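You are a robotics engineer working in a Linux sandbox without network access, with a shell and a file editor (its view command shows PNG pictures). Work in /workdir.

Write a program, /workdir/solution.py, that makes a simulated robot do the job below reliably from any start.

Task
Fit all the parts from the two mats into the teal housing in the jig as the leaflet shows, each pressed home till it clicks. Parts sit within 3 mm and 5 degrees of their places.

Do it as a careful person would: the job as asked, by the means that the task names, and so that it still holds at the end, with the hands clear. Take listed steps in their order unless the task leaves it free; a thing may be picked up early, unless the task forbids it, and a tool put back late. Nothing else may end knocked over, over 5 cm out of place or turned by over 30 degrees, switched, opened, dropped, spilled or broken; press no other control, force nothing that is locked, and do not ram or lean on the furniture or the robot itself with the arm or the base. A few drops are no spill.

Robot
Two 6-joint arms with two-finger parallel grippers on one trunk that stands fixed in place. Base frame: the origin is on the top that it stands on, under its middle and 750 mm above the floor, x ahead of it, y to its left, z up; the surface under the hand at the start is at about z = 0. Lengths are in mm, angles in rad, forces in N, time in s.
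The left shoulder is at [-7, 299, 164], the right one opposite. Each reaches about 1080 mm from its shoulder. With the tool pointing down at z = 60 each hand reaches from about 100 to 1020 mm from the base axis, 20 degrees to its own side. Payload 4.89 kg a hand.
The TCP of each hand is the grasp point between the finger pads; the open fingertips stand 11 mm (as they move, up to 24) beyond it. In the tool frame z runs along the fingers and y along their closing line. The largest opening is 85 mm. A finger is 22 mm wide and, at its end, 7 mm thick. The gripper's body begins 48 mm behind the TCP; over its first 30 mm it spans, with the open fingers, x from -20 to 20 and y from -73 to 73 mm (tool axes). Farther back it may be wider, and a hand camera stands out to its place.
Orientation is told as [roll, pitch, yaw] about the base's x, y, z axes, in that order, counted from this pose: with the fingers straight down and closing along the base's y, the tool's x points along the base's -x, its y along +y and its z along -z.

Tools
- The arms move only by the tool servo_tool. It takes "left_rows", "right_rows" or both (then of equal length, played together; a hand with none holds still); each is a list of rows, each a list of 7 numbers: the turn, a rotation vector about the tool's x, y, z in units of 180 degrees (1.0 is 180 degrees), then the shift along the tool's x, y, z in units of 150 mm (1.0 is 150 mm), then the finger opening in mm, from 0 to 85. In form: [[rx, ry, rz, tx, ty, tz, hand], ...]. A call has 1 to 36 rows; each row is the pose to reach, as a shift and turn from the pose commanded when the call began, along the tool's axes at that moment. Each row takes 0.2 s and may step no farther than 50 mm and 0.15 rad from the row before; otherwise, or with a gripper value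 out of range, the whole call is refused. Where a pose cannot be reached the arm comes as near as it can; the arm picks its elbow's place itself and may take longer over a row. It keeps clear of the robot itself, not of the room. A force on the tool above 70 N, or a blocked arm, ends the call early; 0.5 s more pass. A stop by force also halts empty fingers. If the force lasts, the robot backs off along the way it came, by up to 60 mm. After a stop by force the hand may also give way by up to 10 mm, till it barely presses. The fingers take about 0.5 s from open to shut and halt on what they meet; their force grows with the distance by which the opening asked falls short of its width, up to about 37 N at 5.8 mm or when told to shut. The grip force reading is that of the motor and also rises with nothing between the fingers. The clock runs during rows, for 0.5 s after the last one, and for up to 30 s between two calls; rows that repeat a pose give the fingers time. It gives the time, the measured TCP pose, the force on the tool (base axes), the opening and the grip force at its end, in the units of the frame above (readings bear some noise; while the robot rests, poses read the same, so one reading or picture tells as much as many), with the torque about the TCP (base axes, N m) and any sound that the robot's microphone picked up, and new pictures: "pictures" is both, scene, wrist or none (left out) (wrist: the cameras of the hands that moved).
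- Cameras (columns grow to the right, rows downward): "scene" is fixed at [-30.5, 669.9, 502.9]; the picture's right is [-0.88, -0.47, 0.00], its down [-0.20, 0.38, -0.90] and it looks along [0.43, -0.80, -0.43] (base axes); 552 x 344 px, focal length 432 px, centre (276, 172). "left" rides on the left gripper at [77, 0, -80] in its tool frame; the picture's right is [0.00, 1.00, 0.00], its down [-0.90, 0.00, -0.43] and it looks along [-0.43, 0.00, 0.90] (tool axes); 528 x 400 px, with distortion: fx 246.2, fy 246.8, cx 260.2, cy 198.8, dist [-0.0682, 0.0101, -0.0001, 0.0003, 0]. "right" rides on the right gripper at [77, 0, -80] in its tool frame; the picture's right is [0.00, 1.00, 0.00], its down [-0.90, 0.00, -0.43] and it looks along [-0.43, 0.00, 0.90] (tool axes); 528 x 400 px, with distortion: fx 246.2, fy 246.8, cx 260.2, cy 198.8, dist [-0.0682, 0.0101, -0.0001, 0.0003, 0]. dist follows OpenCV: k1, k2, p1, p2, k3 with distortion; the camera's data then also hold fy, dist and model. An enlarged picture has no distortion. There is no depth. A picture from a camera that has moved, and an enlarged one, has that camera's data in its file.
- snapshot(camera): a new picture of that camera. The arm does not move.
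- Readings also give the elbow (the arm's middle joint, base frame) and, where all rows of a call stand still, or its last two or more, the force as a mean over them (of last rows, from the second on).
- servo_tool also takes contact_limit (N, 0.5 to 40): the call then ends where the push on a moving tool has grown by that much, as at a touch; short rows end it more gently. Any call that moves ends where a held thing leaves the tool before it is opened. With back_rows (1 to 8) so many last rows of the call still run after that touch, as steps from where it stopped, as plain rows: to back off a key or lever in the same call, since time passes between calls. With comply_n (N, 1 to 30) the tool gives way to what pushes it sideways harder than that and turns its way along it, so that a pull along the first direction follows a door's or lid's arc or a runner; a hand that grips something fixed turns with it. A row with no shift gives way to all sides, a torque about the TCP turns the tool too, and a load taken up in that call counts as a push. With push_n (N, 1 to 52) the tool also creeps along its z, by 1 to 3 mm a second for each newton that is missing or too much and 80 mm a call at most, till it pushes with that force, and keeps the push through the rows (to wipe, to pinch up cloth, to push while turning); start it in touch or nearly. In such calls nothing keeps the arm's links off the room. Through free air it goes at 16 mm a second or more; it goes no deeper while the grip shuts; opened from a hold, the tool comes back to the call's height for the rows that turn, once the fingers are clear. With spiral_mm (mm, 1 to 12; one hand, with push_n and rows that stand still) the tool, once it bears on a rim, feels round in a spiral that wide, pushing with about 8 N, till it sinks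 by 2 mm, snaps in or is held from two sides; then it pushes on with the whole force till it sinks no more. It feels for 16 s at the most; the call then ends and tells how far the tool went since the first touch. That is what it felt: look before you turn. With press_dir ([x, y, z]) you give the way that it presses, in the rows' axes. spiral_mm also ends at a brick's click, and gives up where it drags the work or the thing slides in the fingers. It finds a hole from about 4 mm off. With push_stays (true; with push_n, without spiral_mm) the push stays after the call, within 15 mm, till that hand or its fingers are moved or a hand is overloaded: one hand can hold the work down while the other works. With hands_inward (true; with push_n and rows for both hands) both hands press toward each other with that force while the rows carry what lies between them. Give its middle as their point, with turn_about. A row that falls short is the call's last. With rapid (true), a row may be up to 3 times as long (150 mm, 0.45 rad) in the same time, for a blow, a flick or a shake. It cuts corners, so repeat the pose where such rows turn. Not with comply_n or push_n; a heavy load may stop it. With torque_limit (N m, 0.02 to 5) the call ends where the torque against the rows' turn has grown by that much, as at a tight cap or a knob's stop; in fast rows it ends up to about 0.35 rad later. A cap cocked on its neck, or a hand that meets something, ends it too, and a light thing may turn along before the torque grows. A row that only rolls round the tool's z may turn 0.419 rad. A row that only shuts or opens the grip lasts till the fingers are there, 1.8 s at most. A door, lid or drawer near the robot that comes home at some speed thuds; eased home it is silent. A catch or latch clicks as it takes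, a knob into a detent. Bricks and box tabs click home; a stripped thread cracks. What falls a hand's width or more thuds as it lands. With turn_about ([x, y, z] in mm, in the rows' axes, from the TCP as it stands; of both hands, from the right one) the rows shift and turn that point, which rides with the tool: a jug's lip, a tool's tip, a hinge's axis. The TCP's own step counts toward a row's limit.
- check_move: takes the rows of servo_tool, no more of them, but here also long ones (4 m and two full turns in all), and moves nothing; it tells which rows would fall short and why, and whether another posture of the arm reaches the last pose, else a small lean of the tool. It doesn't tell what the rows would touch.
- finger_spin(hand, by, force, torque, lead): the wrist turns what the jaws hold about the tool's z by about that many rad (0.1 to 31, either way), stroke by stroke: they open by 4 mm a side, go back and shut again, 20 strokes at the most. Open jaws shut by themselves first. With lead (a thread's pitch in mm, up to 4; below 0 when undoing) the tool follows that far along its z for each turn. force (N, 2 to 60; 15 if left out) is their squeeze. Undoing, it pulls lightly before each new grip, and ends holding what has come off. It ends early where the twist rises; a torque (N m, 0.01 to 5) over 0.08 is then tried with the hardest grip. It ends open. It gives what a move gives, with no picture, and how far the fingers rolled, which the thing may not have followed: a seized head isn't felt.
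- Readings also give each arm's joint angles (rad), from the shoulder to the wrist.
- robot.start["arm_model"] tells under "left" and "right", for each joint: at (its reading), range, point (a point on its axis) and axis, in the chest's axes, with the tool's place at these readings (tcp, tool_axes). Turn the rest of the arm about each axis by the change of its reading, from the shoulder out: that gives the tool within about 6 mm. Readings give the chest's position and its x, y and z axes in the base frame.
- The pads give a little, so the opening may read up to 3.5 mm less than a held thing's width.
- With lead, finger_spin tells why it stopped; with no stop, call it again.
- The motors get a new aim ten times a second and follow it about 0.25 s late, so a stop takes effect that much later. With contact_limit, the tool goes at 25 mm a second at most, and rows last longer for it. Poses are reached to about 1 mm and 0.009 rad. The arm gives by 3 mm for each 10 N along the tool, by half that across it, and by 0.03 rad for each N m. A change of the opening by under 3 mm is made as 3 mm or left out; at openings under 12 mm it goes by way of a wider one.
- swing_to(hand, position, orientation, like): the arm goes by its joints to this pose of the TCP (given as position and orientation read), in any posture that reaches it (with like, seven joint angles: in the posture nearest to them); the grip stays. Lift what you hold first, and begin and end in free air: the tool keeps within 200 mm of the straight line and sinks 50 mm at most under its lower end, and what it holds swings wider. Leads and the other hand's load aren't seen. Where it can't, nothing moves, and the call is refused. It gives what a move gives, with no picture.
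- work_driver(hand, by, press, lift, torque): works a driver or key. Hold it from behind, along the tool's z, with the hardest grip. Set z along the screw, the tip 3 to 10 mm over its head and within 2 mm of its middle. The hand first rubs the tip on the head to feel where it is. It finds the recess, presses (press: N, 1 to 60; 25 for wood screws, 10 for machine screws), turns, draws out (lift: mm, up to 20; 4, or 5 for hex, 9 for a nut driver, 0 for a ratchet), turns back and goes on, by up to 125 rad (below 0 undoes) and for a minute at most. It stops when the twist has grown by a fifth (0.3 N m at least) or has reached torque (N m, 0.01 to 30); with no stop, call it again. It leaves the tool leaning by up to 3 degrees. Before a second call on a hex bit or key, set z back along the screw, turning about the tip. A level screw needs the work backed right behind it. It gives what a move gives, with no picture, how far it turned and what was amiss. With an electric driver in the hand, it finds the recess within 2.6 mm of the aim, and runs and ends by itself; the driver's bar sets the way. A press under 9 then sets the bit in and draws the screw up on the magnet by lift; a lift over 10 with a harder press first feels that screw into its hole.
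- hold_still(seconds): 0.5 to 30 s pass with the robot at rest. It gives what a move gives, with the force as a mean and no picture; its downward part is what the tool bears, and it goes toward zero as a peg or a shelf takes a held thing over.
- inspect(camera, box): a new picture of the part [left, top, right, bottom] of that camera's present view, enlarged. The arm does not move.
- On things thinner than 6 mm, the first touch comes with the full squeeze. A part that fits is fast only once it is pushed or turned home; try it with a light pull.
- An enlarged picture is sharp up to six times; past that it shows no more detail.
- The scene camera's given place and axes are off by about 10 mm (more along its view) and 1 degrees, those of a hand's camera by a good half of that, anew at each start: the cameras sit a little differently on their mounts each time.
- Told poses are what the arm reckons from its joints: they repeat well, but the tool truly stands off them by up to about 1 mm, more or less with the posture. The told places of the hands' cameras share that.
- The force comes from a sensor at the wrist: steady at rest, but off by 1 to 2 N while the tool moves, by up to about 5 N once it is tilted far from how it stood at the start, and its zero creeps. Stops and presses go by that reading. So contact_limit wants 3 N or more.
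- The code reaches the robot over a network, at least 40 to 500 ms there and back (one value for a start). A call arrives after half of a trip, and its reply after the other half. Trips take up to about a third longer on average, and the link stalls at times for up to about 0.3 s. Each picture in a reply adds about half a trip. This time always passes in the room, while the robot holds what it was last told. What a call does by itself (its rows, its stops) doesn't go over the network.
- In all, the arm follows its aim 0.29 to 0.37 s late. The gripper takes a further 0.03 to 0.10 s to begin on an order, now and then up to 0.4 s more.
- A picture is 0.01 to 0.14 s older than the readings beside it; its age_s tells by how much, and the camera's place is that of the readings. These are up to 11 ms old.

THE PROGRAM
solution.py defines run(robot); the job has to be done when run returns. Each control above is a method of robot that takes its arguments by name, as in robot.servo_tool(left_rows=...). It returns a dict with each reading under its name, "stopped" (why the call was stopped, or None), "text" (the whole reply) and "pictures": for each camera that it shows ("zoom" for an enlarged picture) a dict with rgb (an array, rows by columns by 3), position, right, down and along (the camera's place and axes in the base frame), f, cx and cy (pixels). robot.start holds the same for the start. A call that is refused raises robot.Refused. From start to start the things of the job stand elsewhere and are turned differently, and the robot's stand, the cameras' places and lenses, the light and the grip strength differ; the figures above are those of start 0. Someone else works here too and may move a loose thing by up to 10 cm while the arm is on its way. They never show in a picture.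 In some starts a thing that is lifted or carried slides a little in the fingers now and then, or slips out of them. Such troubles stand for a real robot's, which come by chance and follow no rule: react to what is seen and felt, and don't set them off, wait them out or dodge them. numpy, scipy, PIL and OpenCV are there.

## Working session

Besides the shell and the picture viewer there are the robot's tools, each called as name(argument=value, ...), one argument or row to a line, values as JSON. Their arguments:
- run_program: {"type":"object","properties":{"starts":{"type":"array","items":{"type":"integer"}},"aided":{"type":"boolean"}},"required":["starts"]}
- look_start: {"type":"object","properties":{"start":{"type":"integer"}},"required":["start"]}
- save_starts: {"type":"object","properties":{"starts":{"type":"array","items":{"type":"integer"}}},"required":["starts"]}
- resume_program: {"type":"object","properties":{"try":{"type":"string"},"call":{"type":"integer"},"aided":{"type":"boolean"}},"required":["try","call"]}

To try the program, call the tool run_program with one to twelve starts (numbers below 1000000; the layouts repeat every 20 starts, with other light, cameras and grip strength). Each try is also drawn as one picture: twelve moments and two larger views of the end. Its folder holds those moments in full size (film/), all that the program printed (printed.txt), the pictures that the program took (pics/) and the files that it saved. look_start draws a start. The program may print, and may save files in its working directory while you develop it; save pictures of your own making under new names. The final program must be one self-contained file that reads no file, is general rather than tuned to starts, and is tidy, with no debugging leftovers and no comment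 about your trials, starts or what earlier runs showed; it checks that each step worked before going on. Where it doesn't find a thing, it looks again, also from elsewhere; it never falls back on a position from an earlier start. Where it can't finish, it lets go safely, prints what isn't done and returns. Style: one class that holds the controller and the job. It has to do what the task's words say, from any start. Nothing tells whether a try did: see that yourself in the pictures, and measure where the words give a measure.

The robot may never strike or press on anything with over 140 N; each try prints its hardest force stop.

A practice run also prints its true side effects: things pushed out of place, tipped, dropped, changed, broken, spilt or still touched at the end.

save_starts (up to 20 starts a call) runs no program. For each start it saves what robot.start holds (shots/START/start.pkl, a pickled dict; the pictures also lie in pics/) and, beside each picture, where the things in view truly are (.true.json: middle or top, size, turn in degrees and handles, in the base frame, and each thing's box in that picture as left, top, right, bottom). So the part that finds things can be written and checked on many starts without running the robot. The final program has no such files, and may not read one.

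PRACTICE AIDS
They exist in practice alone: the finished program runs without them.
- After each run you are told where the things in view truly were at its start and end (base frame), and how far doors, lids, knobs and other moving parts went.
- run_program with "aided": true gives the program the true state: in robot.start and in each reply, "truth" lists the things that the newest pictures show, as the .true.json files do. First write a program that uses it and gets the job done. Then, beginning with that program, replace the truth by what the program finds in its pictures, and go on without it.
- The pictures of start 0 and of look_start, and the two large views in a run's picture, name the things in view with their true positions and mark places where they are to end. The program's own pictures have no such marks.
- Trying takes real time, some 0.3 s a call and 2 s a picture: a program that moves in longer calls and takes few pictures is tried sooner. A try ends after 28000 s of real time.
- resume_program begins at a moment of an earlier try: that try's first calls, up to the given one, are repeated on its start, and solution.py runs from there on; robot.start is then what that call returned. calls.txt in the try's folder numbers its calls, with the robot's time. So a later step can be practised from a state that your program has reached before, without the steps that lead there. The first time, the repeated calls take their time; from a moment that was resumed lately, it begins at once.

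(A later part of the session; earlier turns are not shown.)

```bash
                      focal=picture['f'], centre=np.array([picture['cx'], picture['cy']]) - 0.5,
                      image=cv2.GaussianBlur(picture['rgb'].astype(np.float32), (0, 0), 0.7))

    @staticmethod
    def stitch(views):
        \"\"\"One view from several enlarged ones that were taken from the same place.\"\"\"
        focal = views[0].focal
        rays = np.array([(corner - view.centre) / view.focal for view in views
                         for corner in (0, np.array(view.image.shape[1::-1]))])
        centre, size = -rays.min(0) * focal, (np.ptp(rays, axis=0) * focal).astype(int)
        image = np.full((*size[::-1], 3), 128, np.float32)
        for view in views:
            zoom = focal / view.focal
            cv2.warpAffine(view.image, np.c_[zoom * np.eye(2), centre - zoom * view.centre],
                           size, image, borderMode=cv2.BORDER_TRANSPARENT)
        return Record(hand=views[0].hand, camera=views[0].camera, focal=focal, centre=centre,
                      image=image)

""")
s=s.replace("""    @staticmethod
    def corners(""","""    def raised(self, pose, height):
        return self.pose((0, 0, height)) @ pose

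    def level(self, pose):
        return self.pose(pose[:3, 3], (0, 0, self.heading(pose)))

    @staticmethod
    def corners(""")
open('/workdir/src/20_vision.py','w').write(s)
E
cat > src/30_motion.py <<'E'
    # ------------------------------------------------------------------ motion

    def tool(self, hand):
        turn = Rotation.from_euler('xyz', self.reading[hand + '_orientation']).as_rotvec()
        return self.pose(self.reading[hand + '_position'], turn) @ DOWN

    def upright(self, position, yaw, pitch=0.0):
        return self.pose(position, (0, 0, yaw)) @ self.pose(turn=(0, pitch, 0)) @ DOWN

    def at_height(self, pose, height):
        return self.raised(pose, height - pose[2, 3])

    def base(self, hand):
        return np.array(self.robot.start['arm_model'][hand]['point'][0][:2])

    def wrist(self, hand, pose):
        """The bearing of the arm for a tool pose, and the hand's twist against that bearing."""
        x, y = pose[:2, 3] - self.base(hand)
        offset = np.arcsin(min(1.0, WRIST_OFFSET / np.hypot(x, y)))
        bearing = np.arctan2(y, x) + (offset if hand == 'left' else -offset)
        return bearing, (self.heading(pose @ DOWN) - bearing + np.pi) % (2 * np.pi) - np.pi

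    def path(self, hand, goals, stride, swing):
        """Poses along straight lines through the goals, turning the way the wrist can go."""
        poses = [self.aims[hand]]
        for goal in goals:
            start = poses[-1]
            yaw = sum(self.wrist(hand, goal)) - sum(self.wrist(hand, start))
            tilt = self.turn_of(np.linalg.inv(self.pose(turn=(0, 0, yaw)) @ start) @ goal)
            shift = goal[:3, 3] - start[:3, 3]
            count = int(np.ceil(max(np.linalg.norm(shift) / stride,
                                    (abs(yaw) + np.linalg.norm(tilt)) / swing, 1)))
            for share in np.arange(1, count + 1) / count:
                pose = self.pose(turn=(0, 0, yaw * share)) @ start @ self.pose(turn=tilt * share)
                pose[:3, 3] = start[:3, 3] + shift * share
                poses.append(pose)
        return poses[1:]

    def rows(self, hand, poses, opening):
        steps = [np.linalg.inv(self.aims[hand]) @ pose for pose in poses]
        return {hand + '_rows': [[*(self.turn_of(step) / np.pi).tolist(),
                                  *(step[:3, 3] / 150).tolist(), float(opening)] for step in steps]}

    def reachable(self, hand, *goals):
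        rows = self.rows(hand, self.path(hand, goals, 400, 1.2), self.openings[hand])
        try:
            return 'fall short' not in self.robot.check_move(**rows)['text']
        except self.robot.Refused:
            return False

    def move(self, hand, *goals, opening=None, stride=45, pause=0, **limits):
        """Servo through the goals; tells whether the hand got there without being stopped."""
        if opening is not None:
            self.openings[hand] = float(np.clip(opening, 0, 85))
        poses = self.path(hand, goals or [self.aims[hand]], stride, 0.14)
        poses += poses[-1:] * pause
        for first in range(0, len(poses), 36):
            piece = poses[first:first + 36]
            self.reading = self.robot.servo_tool(**self.rows(hand, piece, self.openings[hand]),
                                                 **limits)
            self.dbg_move(hand, piece)  #DBG
            miss = np.linalg.inv(piece[-1]) @ self.tool(hand)
            shift, turn = miss[:3, 3], self.turn_of(miss)
            off = max(np.linalg.norm(shift) / 1.3, np.linalg.norm(turn) / 0.012)
            share = 1 if off > 1 or self.reading['stopped'] else 0.2
            self.aims[hand] = piece[-1] @ self.pose(share * shift, share * turn)
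            if self.reading['stopped'] or off > 4:
                return False
        return True

    def lift(self, hand, height, **options):
        return self.move(hand, self.raised(self.aims[hand], height), **options)

    def route(self, hand, goal):
        """Waypoints that lead to a goal at travelling height or above."""
        start = self.aims[hand]
        waypoints = [self.at_height(pose, TRAVEL) for pose in (start, goal)
                     if pose[2, 3] < TRAVEL - 2]
        return waypoints + [goal]

    def travel(self, hand, goal, **options):
        return self.move(hand, *self.route(hand, goal), pause=1, **options)

    def parking(self, hand):
        bearing = 0.6 if hand == 'left' else -0.6
        spot = self.base(hand) + 400 * np.array([np.cos(bearing), np.sin(bearing)])
        return self.upright((*spot, 320), bearing)

    def park(self, hand):
        clear = self.at_height(self.aims[hand], max(180, self.aims[hand][2, 3]))
        self.move(hand, clear, self.parking(hand))

    def use(self, hand):
        """Make this the working hand and put the other one out of its way."""
        if self.active != hand:
            self.park(HANDS[hand == 'left'])
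            self.active = hand

    def settle(self, hand, goal, tolerance):
        """Come down on a goal again and again until the fingertips stand right on it.

        The joints stop anywhere within their resolution, so each new approach is a new chance.
        """
        tips = (0, 0, self.tip(self.openings[hand]))
        x, y = goal[:2, 3] - self.base(hand)
        across = np.array([-y, x, 0]) / np.hypot(x, y)
        for attempt in range(16):
            error = self.carry(self.tool(hand), tips) - self.carry(goal, tips)
            slack = 1 + attempt / 12
            if np.linalg.norm(error[:2]) < tolerance * slack and abs(error[2]) < 0.35 * slack:
                break
            aim = self.pose(-0.3 * error) @ self.aims[hand]
            hops = [self.raised(aim, 3 + attempt % 3)]
            if abs(error @ across) > 0.7 * tolerance:
                above = self.raised(aim, 9)
                hops = [above, self.pose((2 + attempt % 3) * across) @ above, above, above]
            if not self.move(hand, *hops, aim, stride=5):
                return False
        self.dbg('   settle', attempt, error)  #DBG
        return True

    def force(self, hand):
        return self.reading[hand + '_contact_force'][2]

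    def viewpoint(self, hand, point, distance, pitch=0.0, yaws=()):
        """Move the camera to about straight above a point; tells whether that could be done."""
        now = self.heading(self.aims[hand] @ DOWN)
        for yaw in (*yaws, *(now + np.pi / 4 * np.array([0, 1, -1, 2, -2, 3, -3, 4]))):
            camera = self.upright((0, 0, 0), yaw, pitch) @ self.mounts[hand]
            behind = 0.08 * distance * np.array([np.cos(yaw), np.sin(yaw), 0])
            goal = self.upright(point + (0, 0, distance) - behind - camera[:3, 3], yaw, pitch)
            if self.reachable(hand, *self.route(hand, goal)):
                return self.travel(hand, goal)
        return False

    # --------------------------------------------------------------- clearance

    @staticmethod
    def tip(opening):
        return float(np.interp(opening, *TIP_REACH))

    def finger_points(self, *openings):
        """Points on the lower end of both fingers, in the tool's frame."""
        pad = [(x, y, 0) for x in np.linspace(-11, 11, 15) for y in np.linspace(0, 7, 6)]
        flanks = [(x, y, -z) for x in (-11, 11) for y in (0, 3.5, 7) for z in (2, 4, 7, 10)]
        back = [(x, y, -6.5) for x in np.linspace(-8, 8, 9) for y in (9, 11, 13)]
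        return np.vstack([(np.array(pad + flanks + back) + (0, opening / 2, self.tip(opening)))
                          * (1, side, 1) for opening in openings for side in (1, -1)])

    @staticmethod
    def stamp(relief, shape, top):
        x, y, length, width, corner = shape
        ticks = np.arange(len(relief)) / RELIEF_SCALE - RELIEF_SPAN
        dx = np.maximum(np.abs(ticks - x) - length / 2 + corner, 0)
        dy = np.maximum(np.abs(ticks - y) - width / 2 + corner, 0)
        relief[np.hypot(dx[:, None], dy) <= corner] = top

    def stamp_part(self, relief, part):
        x, y, top = part.home[:3, 3]
        self.stamp(relief, (x, y, *part.size[:2], 0), top)
        for dx, dy, length, width, _, _, height in part.marks:
            if height > 1:
                self.stamp(relief, (x + dx, y + dy, length, width, 0), top + height)

    @staticmethod
    def padded(relief, margin):
        cells = 2 * int(margin * RELIEF_SCALE) + 1
        return cv2.dilate(relief, cv2.getStructuringElement(cv2.MORPH_ELLIPSE, (cells, cells)))

    @staticmethod
    def clearance(relief, points):
        """How far the lowest of these points, in the housing's frame, is above the relief."""
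        cells = np.rint((points[:, :2] + RELIEF_SPAN) * RELIEF_SCALE).astype(int)
        return (points[:, 2] - relief[tuple(cells.clip(0, len(relief) - 1).T)]).min()

    def drop_height(self, part, grasp, width, relief):
        """How far above its home a held part must stay for the fingers to open freely."""
        fingers = self.finger_points(width - 1, width + 6)
        free = self.clearance(relief, self.carry(part.home @ grasp, fingers))
        return max(0.7 - free, REST_HEIGHT + 0.7)

    def grips(self, part, depth):
        """Ways to hold a part, as (cost, tool pose in its frame, width), the best first."""
        relief, options = self.padded(self.relief, 1.0), []
        for quarter, offset in product(range(4), (0, 2, -2, 4, -4, 6, -6)):
            width, length = part.size[1 - quarter % 2], part.size[quarter % 2]
            if width < 78:
                grasp = (self.pose(turn=(0, 0, quarter * np.pi / 2))
                         @ self.pose((offset, 0, self.tip(width) - depth)) @ DOWN)
                cost = (self.drop_height(part, grasp, width, relief) + 0.15 * abs(offset)
                        + 0.02 * width + 0.03 * max(0, length - 22))
                options.append((cost, grasp, width))
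        return sorted(options, key=lambda option: option[0])

    def pokes(self, part, spot):
        """Tool poses, in a part's frame, that put the shut fingers on it and on nothing else."""
        relief = self.padded(self.relief, 1.0) + 0.4
        own = np.zeros_like(relief)
        self.stamp_part(own, part)
        relief = np.where(own > 0, np.maximum(self.padded(own, 1.0), relief), relief)
        fingers, options = self.finger_points(0), []
        shifts = [shift for shift in product(range(-4, 5), repeat=2)
                  if np.all(np.abs(shift) <= part.size[:2] / 5)]
        for quarter, pitch in product(range(4), (0, 0.15, -0.15, 0.3, -0.3, 0.45, -0.45)):
            turned = self.upright((0, 0, 0), quarter * np.pi / 2, pitch)
            turned = turned @ self.pose((11 * np.sign(pitch), 0, -self.tip(0)))
            for shift in sorted(shifts, key=np.linalg.norm):
                poke = self.pose((*np.add(spot, shift), 0)) @ turned
                if self.clearance(relief, self.carry(part.home @ poke, fingers)) > -0.05:
                    options.append((10 * abs(pitch) + 0.6 * np.linalg.norm(shift), poke))
                    break
        return sorted(options, key=lambda option: option[0])

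E
cat > src/40_job.py <<'E'
    # ------------------------------------------------------- finding the bench

    def overview(self, hand, y):
        """A wide picture of the table in front of the robot, around this y."""
        self.use(hand)
        point = np.array([280, y, 0])
        if not self.viewpoint(hand, point, 430, 0.2, [0]):
            return None
        return self.photo(hand, point + self.corners((800, 1000)))

    def find_jig(self):
        """The rough pose of the housing."""
        edges = np.vstack([self.rim(JIG_PLATE, (-1, -1, -1)), self.mark_edges('black', JIG_MARKS)])
        middle = np.mean([self.aims[hand][1, 3] for hand in HANDS])
        for y in middle + np.array([0, 300, -300, 600, -600]):
            hand = 'left' if y > -100 else 'right'
            view = self.overview(hand, y)
            if view is None:
                continue
            plane = self.pose((300, y, HOUSING_FLOOR))
            score, jig = self.search(edges, view, plane, 230, np.pi / 2)[0]
            self.dbg('jig', score, jig[:3, 3], self.heading(jig))  #DBG
            if score > 0.4 and self.viewpoint(hand, jig[:3, 3], 260, 0.3, [0]):
                view = self.photo(hand, self.carry(jig, self.corners(HOUSING, 35)))
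                planes = [self.raised(jig, rise) @ self.pose(turn=(0, 0, turn))
                          for rise in (-12, -4, 4, 12) for turn in (0, np.pi)]
                pose, share = self.locate(self.housing_edges(), view, planes, 35, 0.08,
                                          (9, 9, 9, 0.02, 0.02, 0.05))
                self.dbg('housing', share, pose[:3, 3], self.heading(pose))  #DBG
                if share > 0.6:
                    return self.at_height(self.level(pose), HOUSING_FLOOR)
        raise RuntimeError('the housing was not found')

    def calibrate(self, hand, rough):
        """Find where this hand's camera truly sits and where the hand feels the housing."""
        self.use(hand)
        edges, matches, yaws = self.housing_edges(), [], set()
        for quarter, pitch, ahead, height in ((0, 0.44, 35, 100), (0, 0, 0, 65), (1, 0, 0, 52),
                                              (1, 0, 70, 52), (0, 0, 55, 75), (-1, 0, 70, 52),
                                              (-1, 0, 0, 52)):
            yaw = self.wrist(hand, rough @ DOWN)[1]
            yaw = (quarter - round(yaw / np.pi * 2)) * np.pi / 2
            goal = rough @ self.pose(turn=(0, 0, yaw)) @ self.upright((ahead, 0, height), 0, pitch)
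            if not (self.reachable(hand, goal) and self.travel(hand, goal, opening=85)):
                continue
            view = self.photo(hand, self.carry(rough, self.corners(HOUSING, 14)))
            planes = [self.raised(rough, rise) for rise in range(-21, 22, 3)]
            pose, share = self.locate(edges, view, planes, 35, 0.05, (9, 9, 9, 0.03, 0.03, 0.03))
            self.dbg('  cal', hand, quarter, share, pose[:3, 3])  #DBG
            if share > 0.6:
                matches.append(self.match(edges, view, pose, 2))
                yaws.add(quarter)
        if len(matches) < 4 or len(yaws) < 2:
            return

        def adjust(floor, doubt):
            def residuals(state):
                slips = state[13:].reshape(-1, 3)
                misfits = [self.misfit(match, rough @ self.pose(state[7:10] + slip, state[10:13]),
                                       state[:7]) for match, slip in zip(matches, slips)]
                priors = [*(30 * slips.ravel()), 3000 * state[6], (state[9] - floor) / doubt]
                return np.concatenate(misfits + [priors])

            state = np.zeros(13 + 3 * len(matches))
            for tolerances in ((1e3, 1e3, 30), (10, 3, 3)):
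                state = self.solve(residuals, state, tolerances)
            self.offsets[hand] = state[:7]
            self.housings[hand] = rough @ self.pose(state[7:10], state[10:13])
            self.dbg('  offsets', state[:3], state[3:7] * 1000, self.housings[hand][:3, 3], state[10:13] * 1000, np.median(np.abs(residuals(state))), np.abs(state[13:]).max())  #DBG

        adjust(0, 1.0)
        floor = self.feel_floor(hand)
        if floor is not None:
            adjust(floor - rough[2, 3], 0.003)

    def feel_floor(self, hand):
        """Touch the housing's floor in its largest pocket; gives its height."""
        pocket = max(self.parts, key=lambda part: part.size[:2].prod())
        point = self.carry(self.housings[hand], pocket.place)
        yaw = self.heading(self.aims[hand] @ DOWN)
        self.travel(hand, self.upright(point + (0, 0, self.tip(0) + 4), yaw), opening=0)
        self.lift(hand, -8, stride=0.4, contact_limit=4)
        self.dbg('  touch', self.reading['stopped'], self.tool(hand)[:3, 3], self.force(hand))  #DBG
        floor = self.tool(hand)[2, 3] - self.tip(0) if self.reading['stopped'] else None
        self.lift(hand, 30)
        return floor

    def scan(self, hand, point):
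        """Keep a detailed picture of the table around a point, to look for parts in."""
        self.use(hand)
        point = np.array([*point[:2], SUPPORTS[0]])
        if not self.viewpoint(hand, point - (40, 0, 0), 420, 0.25, [0]):
            return
        tiles = [point + shift + self.corners((170, 200)) for shift in self.corners((160, 190))]
        view = self.stitch([self.photo(hand, tile) for tile in tiles])
        view.point = point
        self.dbg_scan(view)  #DBG
        self.scans = [view] + [old for old in self.scans if np.linalg.norm(old.point - point) > 120]

    def scan_mats(self):
        """Find the blue mats beside the housing and scan each of them."""
        y = next(iter(self.housings.values()))[1, 3]
        for side in (1, -1):
            hand = self.hands_for((280, y + 230 * side))[0]
            view = self.overview(hand, y + 230 * side)
            if view is None:
                continue
            plane = self.pose((280, y + 230 * side, SUPPORTS[1]))
            image, covered = self.flatten(view, plane, 120, 0.5)
            blue = covered & (image[..., 2] > 1.6 * image[..., 0] + 10)
            _, _, stats, middles = cv2.connectedComponentsWithStats(blue.astype(np.uint8))
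            if len(stats) > 1:
                middle = middles[1 + stats[1:, cv2.CC_STAT_AREA].argmax()]
                plane = plane @ self.pose((*(2 * (middle - 120)), 0))
            self.dbg('mat', plane[:3, 3])  #DBG
            self.scan(hand, plane[:3, 3])

    def hands_for(self, point):
        """The hands that can work at the housing, the one on this point's side first."""
        side = 'left' if point[1] > next(iter(self.housings.values()))[1, 3] else 'right'
        return sorted(self.housings, key=lambda hand: hand != side)

    # ----------------------------------------------------------- finding parts

    def look_at(self, hand, part, guess, planes, extent, sweep, yaws=()):
        """Locate a part from close above; gives its pose and the view, or None."""
        radius = np.linalg.norm(part.size[:2]) / 2
        distance = max(TRAVEL + 80 - guess[2, 3], 3.2 * (radius + 6))
        if not self.viewpoint(hand, guess[:3, 3], distance, 0, yaws):
            return None
        view = self.photo(hand, self.carry(guess, self.corners(part.size, 0.8 * extent)))
        pose, share = self.locate(part.edges, view, planes, extent, sweep,
                                  (3, 3, 0.7, 0.02, 0.02, 0.1))
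        self.dbg_look('  look', part, view, pose, share)  #DBG
        return Record(hand=hand, pose=pose, view=view) if share > 0.6 else None

    def find_loose(self, part):
        """Look for a part in the scans and check the likeliest places from close up."""
        peaks = [peak for view in self.scans for peak in self.search(
            part.edges, view, self.pose(view.point + (0, 0, part.size[2])), 190, np.pi, 2)]
        peaks.sort(key=lambda peak: -peak[0])
        self.dbg('  peaks', [(round(s, 2), p[:2, 3].round(), round(self.heading(p), 2)) for s, p in peaks])  #DBG
        for _, guess in peaks[:2]:
            for hand in self.hands_for(guess[:2, 3])[:1]:
                self.use(hand)
                planes = [self.at_height(guess, support + part.size[2]) for support in SUPPORTS]
                found = self.look_at(hand, part, guess, planes, 12, 0.25)
                if found:
                    return found
        return None

    def find(self, part):
        found = self.find_loose(part)
        if not found:
            self.scan_mats()
            found = self.find_loose(part)
        return found

    # ---------------------------------------------------------- handling parts

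    def pick(self, part, found):
        """Take a part up; gives the tool's pose in the part's frame and the grip's width."""
        hand, pose = found.hand, self.level(found.pose)
        home = self.housings[hand] @ part.home

        def effort(option):
            twists = [self.wrist(hand, frame @ option[1])[1] for frame in (pose, home)]
            return option[0] + 0.1 * np.abs(twists).max() + 10 * (np.abs(twists).max() > 2.9)

        for _, grasp, width in sorted(self.grips(part, GRIP_DEPTH), key=effort):
            above = self.at_height(pose @ grasp, TRAVEL)
            if self.reachable(hand, above, pose @ grasp, above,
                              self.at_height(home @ grasp, TRAVEL), home @ grasp):
                break
        else:
            return None
        self.travel(hand, above, opening=width + 8)
        view = self.photo(hand, self.carry(pose, self.corners(part.size, 5)))
        seen, share = self.locate(part.edges, view, [pose], 3, 0.03, (1, 1, 0.5, 0.01, 0.01, 0.02))
        self.dbg_look('  again', part, view, seen, share)  #DBG
        if share < 0.55:
            return None
        pose, share = self.refine(part.edges, [found.view, view], seen, (1, 1, 1, 0.01, 0.01, 0.02))
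        self.dbg('  both', pose[:3, 3], pose[2, 3] - part.size[2], self.turn_of(pose) * 1000, share, 'grasp', grasp[:3, 3], width)  #DBG
        pose = self.level(pose)
        goal = pose @ grasp
        self.move(hand, self.raised(goal, 9))
        if not (self.move(hand, goal, stride=2, contact_limit=5) and self.settle(hand, goal, 0.4)):
            self.lift(hand, 30)
            return None
        grasp = np.linalg.inv(pose) @ self.tool(hand)
        self.move(hand, opening=width + 2)
        self.move(hand, opening=width - 4.5, pause=2)
        self.dbg('  grip', self.reading[hand + '_opening'], self.reading[hand + '_gripper_force'], self.reading[hand + '_contact_force'])  #DBG
        self.lift(hand, 12, stride=4)
        if not self.holding(hand, width):
            self.move(hand, opening=width + 8)
            return None
        return Record(hand=hand, grasp=grasp, width=width)

    def holding(self, hand, width):
        return (self.reading[hand + '_opening'] > width - 3.2
                and self.reading[hand + '_gripper_force'] > 8)

    def look_in_hand(self, part, held):
        """Measure how the part sits between the fingers; tells whether it was seen."""
        hand = held.hand
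        expected = self.tool(hand) @ np.linalg.inv(held.grasp)
        view = self.photo(hand, self.carry(expected, self.corners(part.size, 5)))
        expected = view.tool @ np.linalg.inv(held.grasp)
        spread = (0.4, 0.4, 0.3, 0.02, 0.02, 0.02)
        pose, _ = self.locate(part.edges, view, [expected], 6, 0.1, spread)
        pose, share = self.refine(part.edges, [view], pose, spread, expected)
        self.dbg_look('  inhand', part, view, pose, share, expected)  #DBG
        if share > 0.5:
            held.grasp = np.linalg.inv(pose) @ view.tool
        return share > 0.5

    def set_down(self, part, held):
        """Carry a part over its place and let it go just above it."""
        hand = held.hand
        home = self.housings[hand] @ part.home
        relief = self.padded(self.relief, 1.0)
        height = self.drop_height(part, held.grasp, held.width, relief)
        self.travel(hand, self.raised(home, height + 9) @ held.grasp)
        if not self.holding(hand, held.width):
            return False
        self.look_in_hand(part, held)
        height = self.drop_height(part, held.grasp, held.width, relief)
        goal = self.raised(home, height) @ held.grasp
        self.move(hand, self.raised(goal, 9))
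        self.move(hand, goal, stride=2, contact_limit=5)
        self.dbg('  lower', height, self.reading['stopped'])  #DBG
        self.settle(hand, goal, 0.25)
        self.dbg('  release', np.linalg.inv(home) @ self.tool(hand) @ np.linalg.inv(held.grasp), self.reading[hand + '_contact_force'])  #DBG
        self.move(hand, opening=held.width + 5, pause=2)
        return True

    def look_in_housing(self, hand, part):
        home = self.housings[hand] @ part.home
        rest = self.raised(home, REST_HEIGHT)
        found = self.look_at(hand, part, rest, [rest], 9, 0.3)
        if found:
            found.error = np.linalg.inv(home) @ found.pose
            self.dbg('  lies', found.error)  #DBG
            self.dbg('  housing moved', np.linalg.inv(self.housings[hand]) @ self.refine(self.housing_edges(), [found.view], self.housings[hand], (.5, .5, .01, 1e-4, 1e-4, .003))[0])  #DBG
        return found

    def press(self, hand, part, spot):
        """Press on a part with the shut fingers; tells whether it clicked."""
        home = self.housings[hand] @ part.home
        options = sorted(self.pokes(part, spot), key=lambda option: option[0] + 0.1 * abs(
            self.wrist(hand, home @ option[1])[1] - self.wrist(hand, self.aims[hand])[1]))
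        for _, poke in options:
            goal = self.raised(home @ poke, REST_HEIGHT + 2.5)
            if self.reachable(hand, *self.route(hand, goal)):
                break
        else:
            return False
        self.dbg('  poke', poke[:3, 3], self.lean(poke))  #DBG
        self.travel(hand, self.raised(goal, 10), opening=0)
        self.move(hand, goal, stride=3)
        self.settle(hand, goal, 0.5)
        idle, clicked = self.force(hand), False
        for _ in range(14):
            self.lift(hand, -1.5, stride=0.75)
            clicked |= 'snap' in self.reading.get('heard', '')
            self.dbg('     ', (np.linalg.inv(home @ poke) @ self.tool(hand))[:3, 3], np.array(self.reading[hand + '_contact_force']), self.reading.get('heard', ''))  #DBG
            if clicked or self.force(hand) - idle > 27:
                break
        self.lift(hand, 25, stride=5)
        return clicked

    def fit(self, part):
        for _ in range(2):
            found = self.find(part)
            held = found and self.pick(part, found)
            if not held or not self.set_down(part, held):
                continue
            self.look_in_housing(held.hand, part)
            clicked = self.press(held.hand, part, (0, 0))
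            self.look_in_housing(held.hand, part)
            return clicked
        return False

    def run(self):
        rough = self.find_jig()
        for hand in sorted(HANDS, key=lambda hand: hand != self.active):
            self.calibrate(hand, rough)
        self.scan_mats()
        for part in self.parts:
            self.dbg('==', part.name, self.reading['clock'])  #DBG
            done = self.fit(part)
            self.dbg('RESULT', part.name, done)  #DBG
            self.fitted.append(part.name)
            self.stamp_part(self.relief, part)
        for hand in HANDS:
            self.park(hand)
E
cat > src/80_debug.py <<'E'

    dbg_pictures = 0

    def dbg(self, *items):
        out = []
        for x in items:
            if isinstance(x, np.ndarray) and x.shape == (4, 4):
                x = '%s deg%s' % (x[:3, 3].round(2), np.degrees(self.turn_of(x)).round(1))
            elif isinstance(x, (float, np.floating)):
                x = '%.2f' % x
            out.append(str(x))
        with np.printoptions(precision=2, suppress=True):
            print(*[str(x) if isinstance(x, np.ndarray) and x.shape != (4, 4) else o for x, o in zip(items, out)])

    def dbg_move(self, hand, piece):
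        r = self.reading
        extra = {k: v for k, v in r.items() if not k.startswith(('left', 'right', 'chest')) and k not in ('text', 'clock', 'stopped', 'pictures', 'truth')}
        if r['stopped'] or (extra and extra != {'heard': 'snap'}):
            print('    !', r['clock'], (r['stopped'] or '')[:90], {k[:40]: str(v)[:90] for k, v in extra.items() if not k.startswith('stopped')})

    def dbg_scan(self, view):
        import pickle
        pickle.dump(Record(**{**vars(view), 'image': view.image.astype(np.uint8), 'offset': self.offsets[view.hand]}), open('scan%03d.pkl' % self.dbg_pictures, 'wb'))

    def dbg_look(self, tag, part, view, pose, share, expected=None):
        import pickle
        self.dbg(tag, '#%d' % view.number, share, pose if expected is None else np.linalg.inv(expected) @ pose)
        d = {k: v for k, v in vars(view).items() if k not in ('image', 'rgb')}
        pickle.dump(dict(d, png=cv2.imencode('.png', view.rgb)[1], offset=self.offsets[view.hand], part=part.name, pose=pose, tag=tag.strip(), share=share, expected=expected, housing=self.housings.get(view.hand)), open('v%03d.pkl' % view.number, 'wb'))
E
cat > src/90_tail.py <<'E'


def run(robot):
    Assembler(robot).run()
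E
python3 - <<'E'
s=open('/workdir/src/20_vision.py').read()
s=s.replace("def solve(residuals, state):","def solve(residuals, state, tolerances=(10, 3, 1)):").replace("for tolerance in (10, 3, 1):","for tolerance in tolerances:")
open('/workdir/src/20_vision.py','w').write(s)
E
cat > dev/build.sh <<'E'
#!/bin/bash
cd /workdir
if [ "$1" = final ]; then
  cat $(ls src/[0-9]*.py | grep -v debug) | grep -v '#DBG' > solution.py
else
  cat src/[0-9]*.py > solution.py
fi
python3 -m py_compile solution.py && wc -l solution.py
E
chmod +x dev/build.sh; dev/build.sh
cat > dev/v.py <<'E'
import sys,pickle,time,json,glob,os
src=''.join(open(f).read() for f in sorted(glob.glob('/workdir/src/[0-9]*.py')))
exec(compile(src,'/workdir/solution.py','exec'))
np.set_printoptions(precision=2,suppress=True,linewidth=170)
A=Assembler(Record(start=pickle.load(open('/workdir/shots/0/start.pkl','rb'))))
PT={p.name:p for p in A.parts}
def vload(path):
    d=Record(**pickle.load(open(path,'rb'))); d.rgb=cv2.imdecode(d.png,1); d.image=cv2.GaussianBlur(d.rgb.astype(np.float32),(0,0),.7); A.offsets[d.hand]=d.offset; return d
def overlay(view,edges,pose,text=''):
    im=view.rgb[...,::-1].copy(); m=A.match(edges,view,pose,2)
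    uv=A.project(view,A.carry(pose,A.visible_rim(edges,view,pose)[0]))
    for p,g in zip(uv,m.good&m.close):
        if np.abs(p).max()<2000: cv2.circle(im,(int(p[0]*16),int(p[1]*16)),20,(0,255,0) if g else (255,0,255),-1,cv2.LINE_AA,4)
    im=im[::-1,::-1].copy(); cv2.putText(im,text,(4,18),0,.6,(0,255,255),2); return im
def sheet(ims,cols,path='/workdir/dev/a.png',scale=1):
    ims=[cv2.resize(i,None,fx=scale,fy=scale,interpolation=cv2.INTER_AREA) for i in ims]
    H=max(i.shape[0] for i in ims);W=max(i.shape[1] for i in ims)
    ims=[np.pad(i,((0,H-i.shape[0]),(0,W-i.shape[1]),(0,0))) for i in ims]
    while len(ims)%cols: ims.append(ims[0]*0)
    cv2.imwrite(path,np.vstack([np.hstack(ims[i:i+cols]) for i in range(0,len(ims),cols)]))
E
cat > dev/show.py <<'E'
exec(open('/workdir/dev/v.py').read())
run=glob.glob('/workdir/runs/%s*'%sys.argv[1])[0]; cols=int(sys.argv[2]); sc=float(sys.argv[3]); ims=[]
for a in sys.argv[4:]:
    for f in ([f'{run}/v{int(a):03d}.pkl'] if a.isdigit() else sorted(glob.glob(run+'/v*.pkl'))):
        v=vload(f)
        if a.isdigit() or v.tag==a or v.part==a: ims.append(overlay(v,PT[v.part].edges,v.pose,f'{v.number} {v.tag} {v.share:.2f}'))
sheet(ims,cols,scale=sc)
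E
python3 - <<'E'
exec(open('/workdir/dev/v.py').read())
for p in A.parts:
    t=time.time(); g=A.grips(p,GRIP_DEPTH)[0]; k=A.pokes(p,(0,0))
    print(p.name,len(p.edges),'grip',g[1][:3,3],g[2],'drop %.1f'%(A.drop_height(p,g[1],g[2],A.padded(A.relief,1))-1.2),'| poke',[(round(c,1),round(A.lean(x),2),round(A.heading(x@DOWN),1)) for c,x in k[:3]],round(time.time()-t,2))
    A.stamp_part(A.relief,p)
E
```

```text
959 solution.py
charging board 114 grip [ 0.    0.   19.11] 39.0 drop 7.5 | poke [(np.float64(1.5), np.float64(0.15), np.float64(0.0)), (np.float64(1.5), np.float64(0.15), np.float64(3.1)), (np.float64(1.8), np.float64(0.0), np.float64(1.6))] 0.08
mainboard 230 grip [ 0.   0.  20.3] 26.0 drop 6.9 | poke [(np.float64(0.0), np.float64(0.0), np.float64(0.0)), (np.float64(0.0), np.float64(0.0), np.float64(1.6)), (np.float64(0.0), np.float64(0.0), np.float64(3.1))] 0.05
wide-angle camera 90 grip [ 0.    0.   20.75] 14.0 drop 0.7 | poke [(np.float64(0.0), np.float64(0.0), np.float64(0.0)), (np.float64(0.0), np.float64(0.0), np.float64(1.6)), (np.float64(0.0), np.float64(0.0), np.float64(3.1))] 0.04
main camera 104 grip [ 0.    0.   20.65] 18.0 drop 3.6 | poke [(np.float64(0.0), np.float64(0.0), np.float64(0.0)), (np.float64(0.0), np.float64(0.0), np.float64(1.6)), (np.float64(0.0), np.float64(0.0), np.float64(3.1))] 0.04
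earpiece 58 grip [ 0.    0.   20.72] 10.0 drop 5.8 | poke [(np.float64(4.2), np.float64(0.3), np.float64(1.6)), (np.float64(4.2), np.float64(0.3), np.float64(-1.6)), (np.float64(4.5), np.float64(0.45), np.float64(0.0))] 0.06
selfie camera 65 grip [-6.    0.   20.76] 11.0 drop 2.8 | poke [(np.float64(4.5), np.float64(0.45), np.float64(0.0)), (np.float64(4.5), np.float64(0.45), np.float64(0.0)), (np.float64(4.5), np.float64(0.45), np.float64(3.1))] 0.06
headphone socket 50 grip [ 0.    0.   20.63] 8.0 drop 5.9 | poke [(np.float64(3.0), np.float64(0.3), np.float64(1.6)), (np.float64(3.0), np.float64(0.3), np.float64(-1.6)), (np.float64(4.5), np.float64(0.45), np.float64(1.6))] 0.05
buzzer 54 grip [ 0.    0.   20.72] 10.0 drop 0.7 | poke [(np.float64(0.0), np.float64(0.0), np.float64(0.0)), (np.float64(0.0), np.float64(0.0), np.float64(1.6)), (np.float64(0.0), np.float64(0.0), np.float64(3.1))] 0.06
loudspeaker 68 grip [ 0.   0.  20.7] 16.0 drop 5.8 | poke [(np.float64(0.0), np.float64(0.0), np.float64(1.6)), (np.float64(0.0), np.float64(0.0), np.float64(-1.6)), (np.float64(1.5), np.float64(0.15), np.float64(0.0))] 0.05
aerial 134 grip [ 0.    4.   19.77] 33.0 drop 3.3 | poke [(np.float64(0.0), np.float64(0.0), np.float64(0.0)), (np.float64(0.0), np.float64(0.0), np.float64(3.1)), (np.float64(1.5), np.float64(0.15), np.float64(0.0))] 0.05
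side key 114 grip [ 0.    4.   19.66] 34.0 drop 3.4 | poke [(np.float64(0.0), np.float64(0.0), np.float64(0.0)), (np.float64(0.0), np.float64(0.0), np.float64(3.1)), (np.float64(1.5), np.float64(0.15), np.float64(0.0))] 0.05
shield can 44 grip [ 0.   0.  20.8] 12.0 drop 0.7 | poke [(np.float64(0.0), np.float64(0.0), np.float64(0.0)), (np.float64(0.0), np.float64(0.0), np.float64(1.6)), (np.float64(0.0), np.float64(0.0), np.float64(3.1))] 0.04
card reader 66 grip [-2.    0.   20.68] 17.0 drop 2.6 | poke [(np.float64(0.0), np.float64(0.0), np.float64(0.0)), (np.float64(0.0), np.float64(0.0), np.float64(3.1)), (np.float64(1.2), np.float64(0.0), np.float64(1.6))] 0.04
battery 174 grip [-0.   -4.   11.62] 73.0 drop 1.5 | poke [(np.float64(0.0), np.float64(0.0), np.float64(0.0)), (np.float64(0.0), np.float64(0.0), np.float64(1.6)), (np.float64(0.0), np.float64(0.0), np.float64(3.1))] 0.05
charging coil 122 grip [ 0.    0.   18.31] 44.0 drop 1.5 | poke [(np.float64(0.0), np.float64(0.0), np.float64(0.0)), (np.float64(0.0), np.float64(0.0), np.float64(1.6)), (np.float64(0.0), np.float64(0.0), np.float64(3.1))] 0.04
link board 74 grip [ 0.    0.   20.68] 9.0 drop 6.1 | poke [(np.float64(0.0), np.float64(0.0), np.float64(0.0)), (np.float64(0.0), np.float64(0.0), np.float64(3.1)), (np.float64(1.5), np.float64(0.15), np.float64(0.0))] 0.05
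short cover 78 grip [ 0.    0.   20.62] 19.3 drop 4.1 | poke [(np.float64(1.5), np.float64(0.15), np.float64(1.6)), (np.float64(1.5), np.float64(0.15), np.float64(-1.6)), (np.float64(2.7), np.float64(0.0), np.float64(0.0))] 0.06
long cover 80 grip [ 0.    0.   14.67] 62.0 drop 4.3 | poke [(np.float64(0.8), np.float64(0.0), np.float64(0.0)), (np.float64(0.8), np.float64(0.0), np.float64(3.1)), (np.float64(1.5), np.float64(0.15), np.float64(1.6))] 0.05
```

```bash
cd /workdir && cat dev/build.sh && wc -l src/*.py && cat src/00_head.py
```

```text
#!/bin/bash
cd /workdir
if [ "$1" = final ]; then
  cat $(ls src/[0-9]*.py | grep -v debug) | grep -v '#DBG' > solution.py
else
  cat src/[0-9]*.py > solution.py
fi
python3 -m py_compile solution.py && wc -l solution.py
  138 src/00_head.py
  277 src/20_vision.py
  213 src/30_motion.py
  298 src/40_job.py
   29 src/80_debug.py
    4 src/90_tail.py
  959 total
"""Fits the phone parts from the two mats into the housing in the jig, in the leaflet's order.

Lengths are in mm. Every thing has its own frame: the housing's lies in the middle of its floor
with x toward the camera end, a part's in the middle of its top face with the axes it has when
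fitted. Things are located by fitting their drawn edges to enlarged hand-camera pictures.
"""
from functools import cache
from itertools import product
from types import SimpleNamespace as Record

import cv2
import numpy as np
from scipy.spatial.transform import Rotation

COLOURS = {
    'silver': (200, 200, 195), 'black': (40, 40, 40), 'grey': (140, 140, 142),
    'slate': (100, 102, 104), 'white': (235, 235, 225), 'gold': (225, 180, 80),
    'brass': (170, 135, 55), 'copper': (190, 110, 55), 'red': (175, 45, 40),
    'blue': (55, 85, 155), 'green': (50, 135, 80), 'cream': (190, 185, 140),
    'teal': (60, 160, 150),
}

# name, size, corner radius, colour, place of its underside in the housing, marks on its top.
# A mark is x, y, length, width, corner radius, colour (None: any) and height; a disc has a
# corner radius of half its length.
PARTS = [
    ('charging board', (28, 39, 3.4), 1.2, 'blue', (-63, -14.5, 0), [
        (5.5, 11.5, 7, 7, 0, 'black', 0.15), (9.5, -13, 5, 9, 0, 'black', 0.1),
        (-8, -12, 3.95, 3.95, 2, 'gold', 0.1), (-10, 4.3, 8, 8.8, 1.2, 'silver', 1.8)]),
    ('mainboard', (26, 46, 3.5), 1.2, 'green', (46, -11, 0), [
        (0, 12, 16.7, 17.7, 0, 'white', 0.1), (0, 12, 15.5, 16.5, 0, 'green', 0),
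        (0, -4.5, 20.6, 12.6, 0, 'gold', 0.1), (0, -4.5, 19.4, 11.4, 0, 'green', 0),
        (0, -4.5, 8, 8, 0, 'black', 0.15), (0, 12, 4, 12, 0, 'black', 0.1),
        (-8, -16.5, 5, 9, 0, 'black', 0.1)]),
    ('wide-angle camera', (14, 14, 6.3), 1.2, 'gold', (46, 24, 0), [
        (1.3, 0, 9.55, 9.55, 4.8, 'black', 0.1), (1.3, 0, 5.92, 5.92, 3, None, 0.15),
        (-5.5, 0, 2.2, 10, 0, 'black', 0.1)]),
    ('main camera', (18, 18, 7.2), 1.2, 'silver', (67, 24, 0), [
        (1.3, 0, 13.54, 13.54, 6.8, 'black', 0.1), (1.3, 0, 8.36, 8.36, 4.2, None, 0.15),
        (-7.5, 0, 2.2, 14, 0, 'black', 0.1)]),
    ('earpiece', (10, 18, 5), 1.2, 'black', (72, 1, 0), [
        (1.4, 0, 4.8, 14, 1.6, 'grey', 0.1), (-3.2, 3, 2.4, 3.2, 0.4, 'gold', 0.1),
        (-3.2, -3, 2.4, 3.2, 0.4, 'gold', 0.1)]),
    ('selfie camera', (11, 11, 5), 1.2, 'grey', (71.5, -16.5, 0), [
        (1.3, 0, 6.57, 6.57, 3.3, 'black', 0.1), (1.3, 0, 4.06, 4.06, 2.1, None, 0.15),
        (-4, 0, 2.2, 7, 0, 'black', 0.1)]),
    ('headphone socket', (15, 8, 5), 1.2, 'silver', (69.5, -29, 0), [
        (4.1, 0, 6, 5.2, 0.7, 'black', 0.1), (-5.4, 0, 2.6, 6.4, 0, 'black', 0.1)]),
    ('buzzer', (10, 16, 4.6), 1.2, 'silver', (-53, 25, 0), [
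        (0, 2.25, 7.2, 8.5, 0.8, 'grey', 0.1), (0, -5.25, 7.2, 3.5, 0.6, 'red', 0.1)]),
    ('loudspeaker', (16, 21, 5), 1.2, 'black', (-69, 22.5, 0), [
        (2.6, 0, 8.4, 17, 1.8, 'grey', 0.1), (-6.2, 3, 2.4, 3.2, 0.4, 'gold', 0.1),
        (-6.2, -3, 2.4, 3.2, 0.4, 'gold', 0.1)]),
    ('aerial', (33, 12.5, 3), 1.2, 'cream', (-27.5, -27.75, 0), [
        (12, 0, 4.75, 4.75, 2.4, 'brass', 0.1),
        *((x, 0, 1.4, 9, 0, 'copper', 0.1) for x in (5.7, -0.3, -6.3, -12.3)),
        *((x, 1.5, 1.4, 6, 0, 'copper', 0.1) for x in (2.7, -3.3, -9.3))]),
    ('side key', (34, 12.5, 3), 1.2, 'copper', (11, -27.75, 0), [
        (0, 4.2, 30, 2.4, 0, 'black', 0.1),
        *((x, -1.5, 5.9, 5.9, 3, 'silver', 0.2) for x in (11, 2, -11))]),
    ('shield can', (20, 12, 2.8), 1.2, 'copper', (46, -15.5, 3.5), [
        (6.25, 0, 4.5, 9, 0.5, 'black', 0.1)]),
    ('card reader', (16, 17, 3), 1.2, 'silver', (46, 1, 3.5), [
        (0, 0, 10, 12, 0, 'grey', 0.05), (0, 2.5, 5, 4, 0.6, 'gold', 0.1)]),
    ('battery', (73, 52, 5.6), 1.2, 'slate', (-7.5, 8, 0), [
        (31.5, 0, 8, 50, 0.5, 'gold', 0.1), (2, 0, 45, 41, 5, 'white', 0.1),
        (2, 0, 43.7, 39.7, 5, 'slate', 0)]),
    ('charging coil', (44, 40, 1.5), 4.5, 'black', (-5.5, 8, 5.6), [
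        (-3, 0, 34.7, 34.7, 17.4, 'copper', 0.1), (-3, 0, 16, 16, 8, 'black', 0),
        (19, -0.1, 3.5, 11.3, 0, 'gold', 0.1)]),
    ('link board', (99.5, 9, 1.2), 1, 'copper', (-7.75, -27.5, 3.5), [
        (45.75, 0, 8, 9, 0.8, 'silver', 1.4), (-45.75, 0, 8, 9, 0.8, 'blue', 1.4)]),
    ('short cover', (19.3, 42, 1.2), 2, 'silver', (69.7, -10, 5.5), [
        (-6.7, 15, 2.45, 2.45, 1.25, None, 0), (-7.1, -6, 2.45, 2.45, 1.25, None, 0),
        (1, -9.4, 6.7, 14.7, 1.5, 'black', 0.3)]),
    ('long cover', (20.7, 62, 1.2), 2, 'silver', (-69.2, 0, 5.5), [
        (6.2, 8.55, 2.45, 2.45, 1.25, None, 0), (-4.8, 8.55, 2.45, 2.45, 1.25, None, 0),
        (1, -13.9, 7.2, 21.8, 2, 'grey', 0.3)]),
]

HOUSING = (164, 78, 8)
HOUSING_FLOOR = 12
POCKET_PLAY = 0.6
RIB_TOP = 1.4
# What stands in the empty housing and around it, as x, y, length, width, corner radius and top,
# each drawn over the ones before it.
RELIEF = [
    (0, 0, 182, 92, 0, 3.2), (0, 0, 164, 78, 9.5, 8), (0, 0, 160.8, 74.8, 8, 0),
    (79.4, -10, 2, 42, 0, 5.5), (-79.4, 0, 2, 62, 0, 5.5),
    *((x, y, 3.2, 3.2, 1.6, 7.6) for x, y in ((63, 5), (62.6, -16), (-63, 8.6), (-74, 8.6))),
]
RELIEF_SCALE, RELIEF_SPAN = 4, 130
JIG_PLATE = (0, 0, 194, 113, 4)
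JIG_MARKS = [(86.7, 0, 8.5, 92, 0, 'red', 0), (-86.7, 0, 8.5, 92, 0, 'red', 0),
             (0, 0, 157, 70, 6, 'silver', 0)]
# The heights on which a loose part can lie: its stand, the mat, the table.
SUPPORTS = (11, 3, 0)

HANDS = ('left', 'right')
DOWN = np.diag([-1.0, 1.0, -1.0, 1.0])
TIP_REACH = ((0, 12, 20, 30, 40, 55, 70, 85), (23.6, 24.1, 23.9, 23.4, 22.3, 19.7, 16.0, 10.6))
WRIST_OFFSET = 135
TRAVEL = 62
GRIP_DEPTH = 3.3
REST_HEIGHT = 1.2
PIXEL_NOISE = 0.3


class Assembler:
    """Controls both arms and carries out the leaflet's steps."""

    def __init__(self, robot):
        self.robot = robot
        self.reading = robot.start
        self.aims = {hand: self.tool(hand) for hand in HANDS}
        self.openings = {hand: min(85.0, self.reading[hand + '_opening']) for hand in HANDS}
        self.lenses = {hand: robot.start['pictures'][hand] for hand in HANDS}
        self.mounts = {hand: np.linalg.inv(self.tool(hand)) @ self.camera_pose(self.lenses[hand])
                       for hand in HANDS}
        self.offsets = {hand: np.zeros(7) for hand in HANDS}
        self.housings = {}
        self.scans = []
        self.fitted = []
        self.active = None
        self.parts = [self.describe(*entry) for entry in PARTS]
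        self.relief = np.zeros((2 * RELIEF_SCALE * RELIEF_SPAN,) * 2, np.float32)
        for *shape, top in RELIEF:
            self.stamp(self.relief, shape, top)

    def describe(self, name, size, corner, colour, place, marks):
        part = Record(name=name, size=np.array(size, float), corner=corner, place=place,
                      marks=marks, home=self.pose((*place[:2], place[2] + size[2])))
        bevel = 0.25 * (size[2] > 2)
        sides = self.rim((0, 0, *size[:2], corner), (0, 0, 0), (-bevel, bevel - size[2]),
                         0.5 if bevel else 1.0)
        part.edges = np.vstack([sides, self.mark_edges(colour, marks)])
        return part
```

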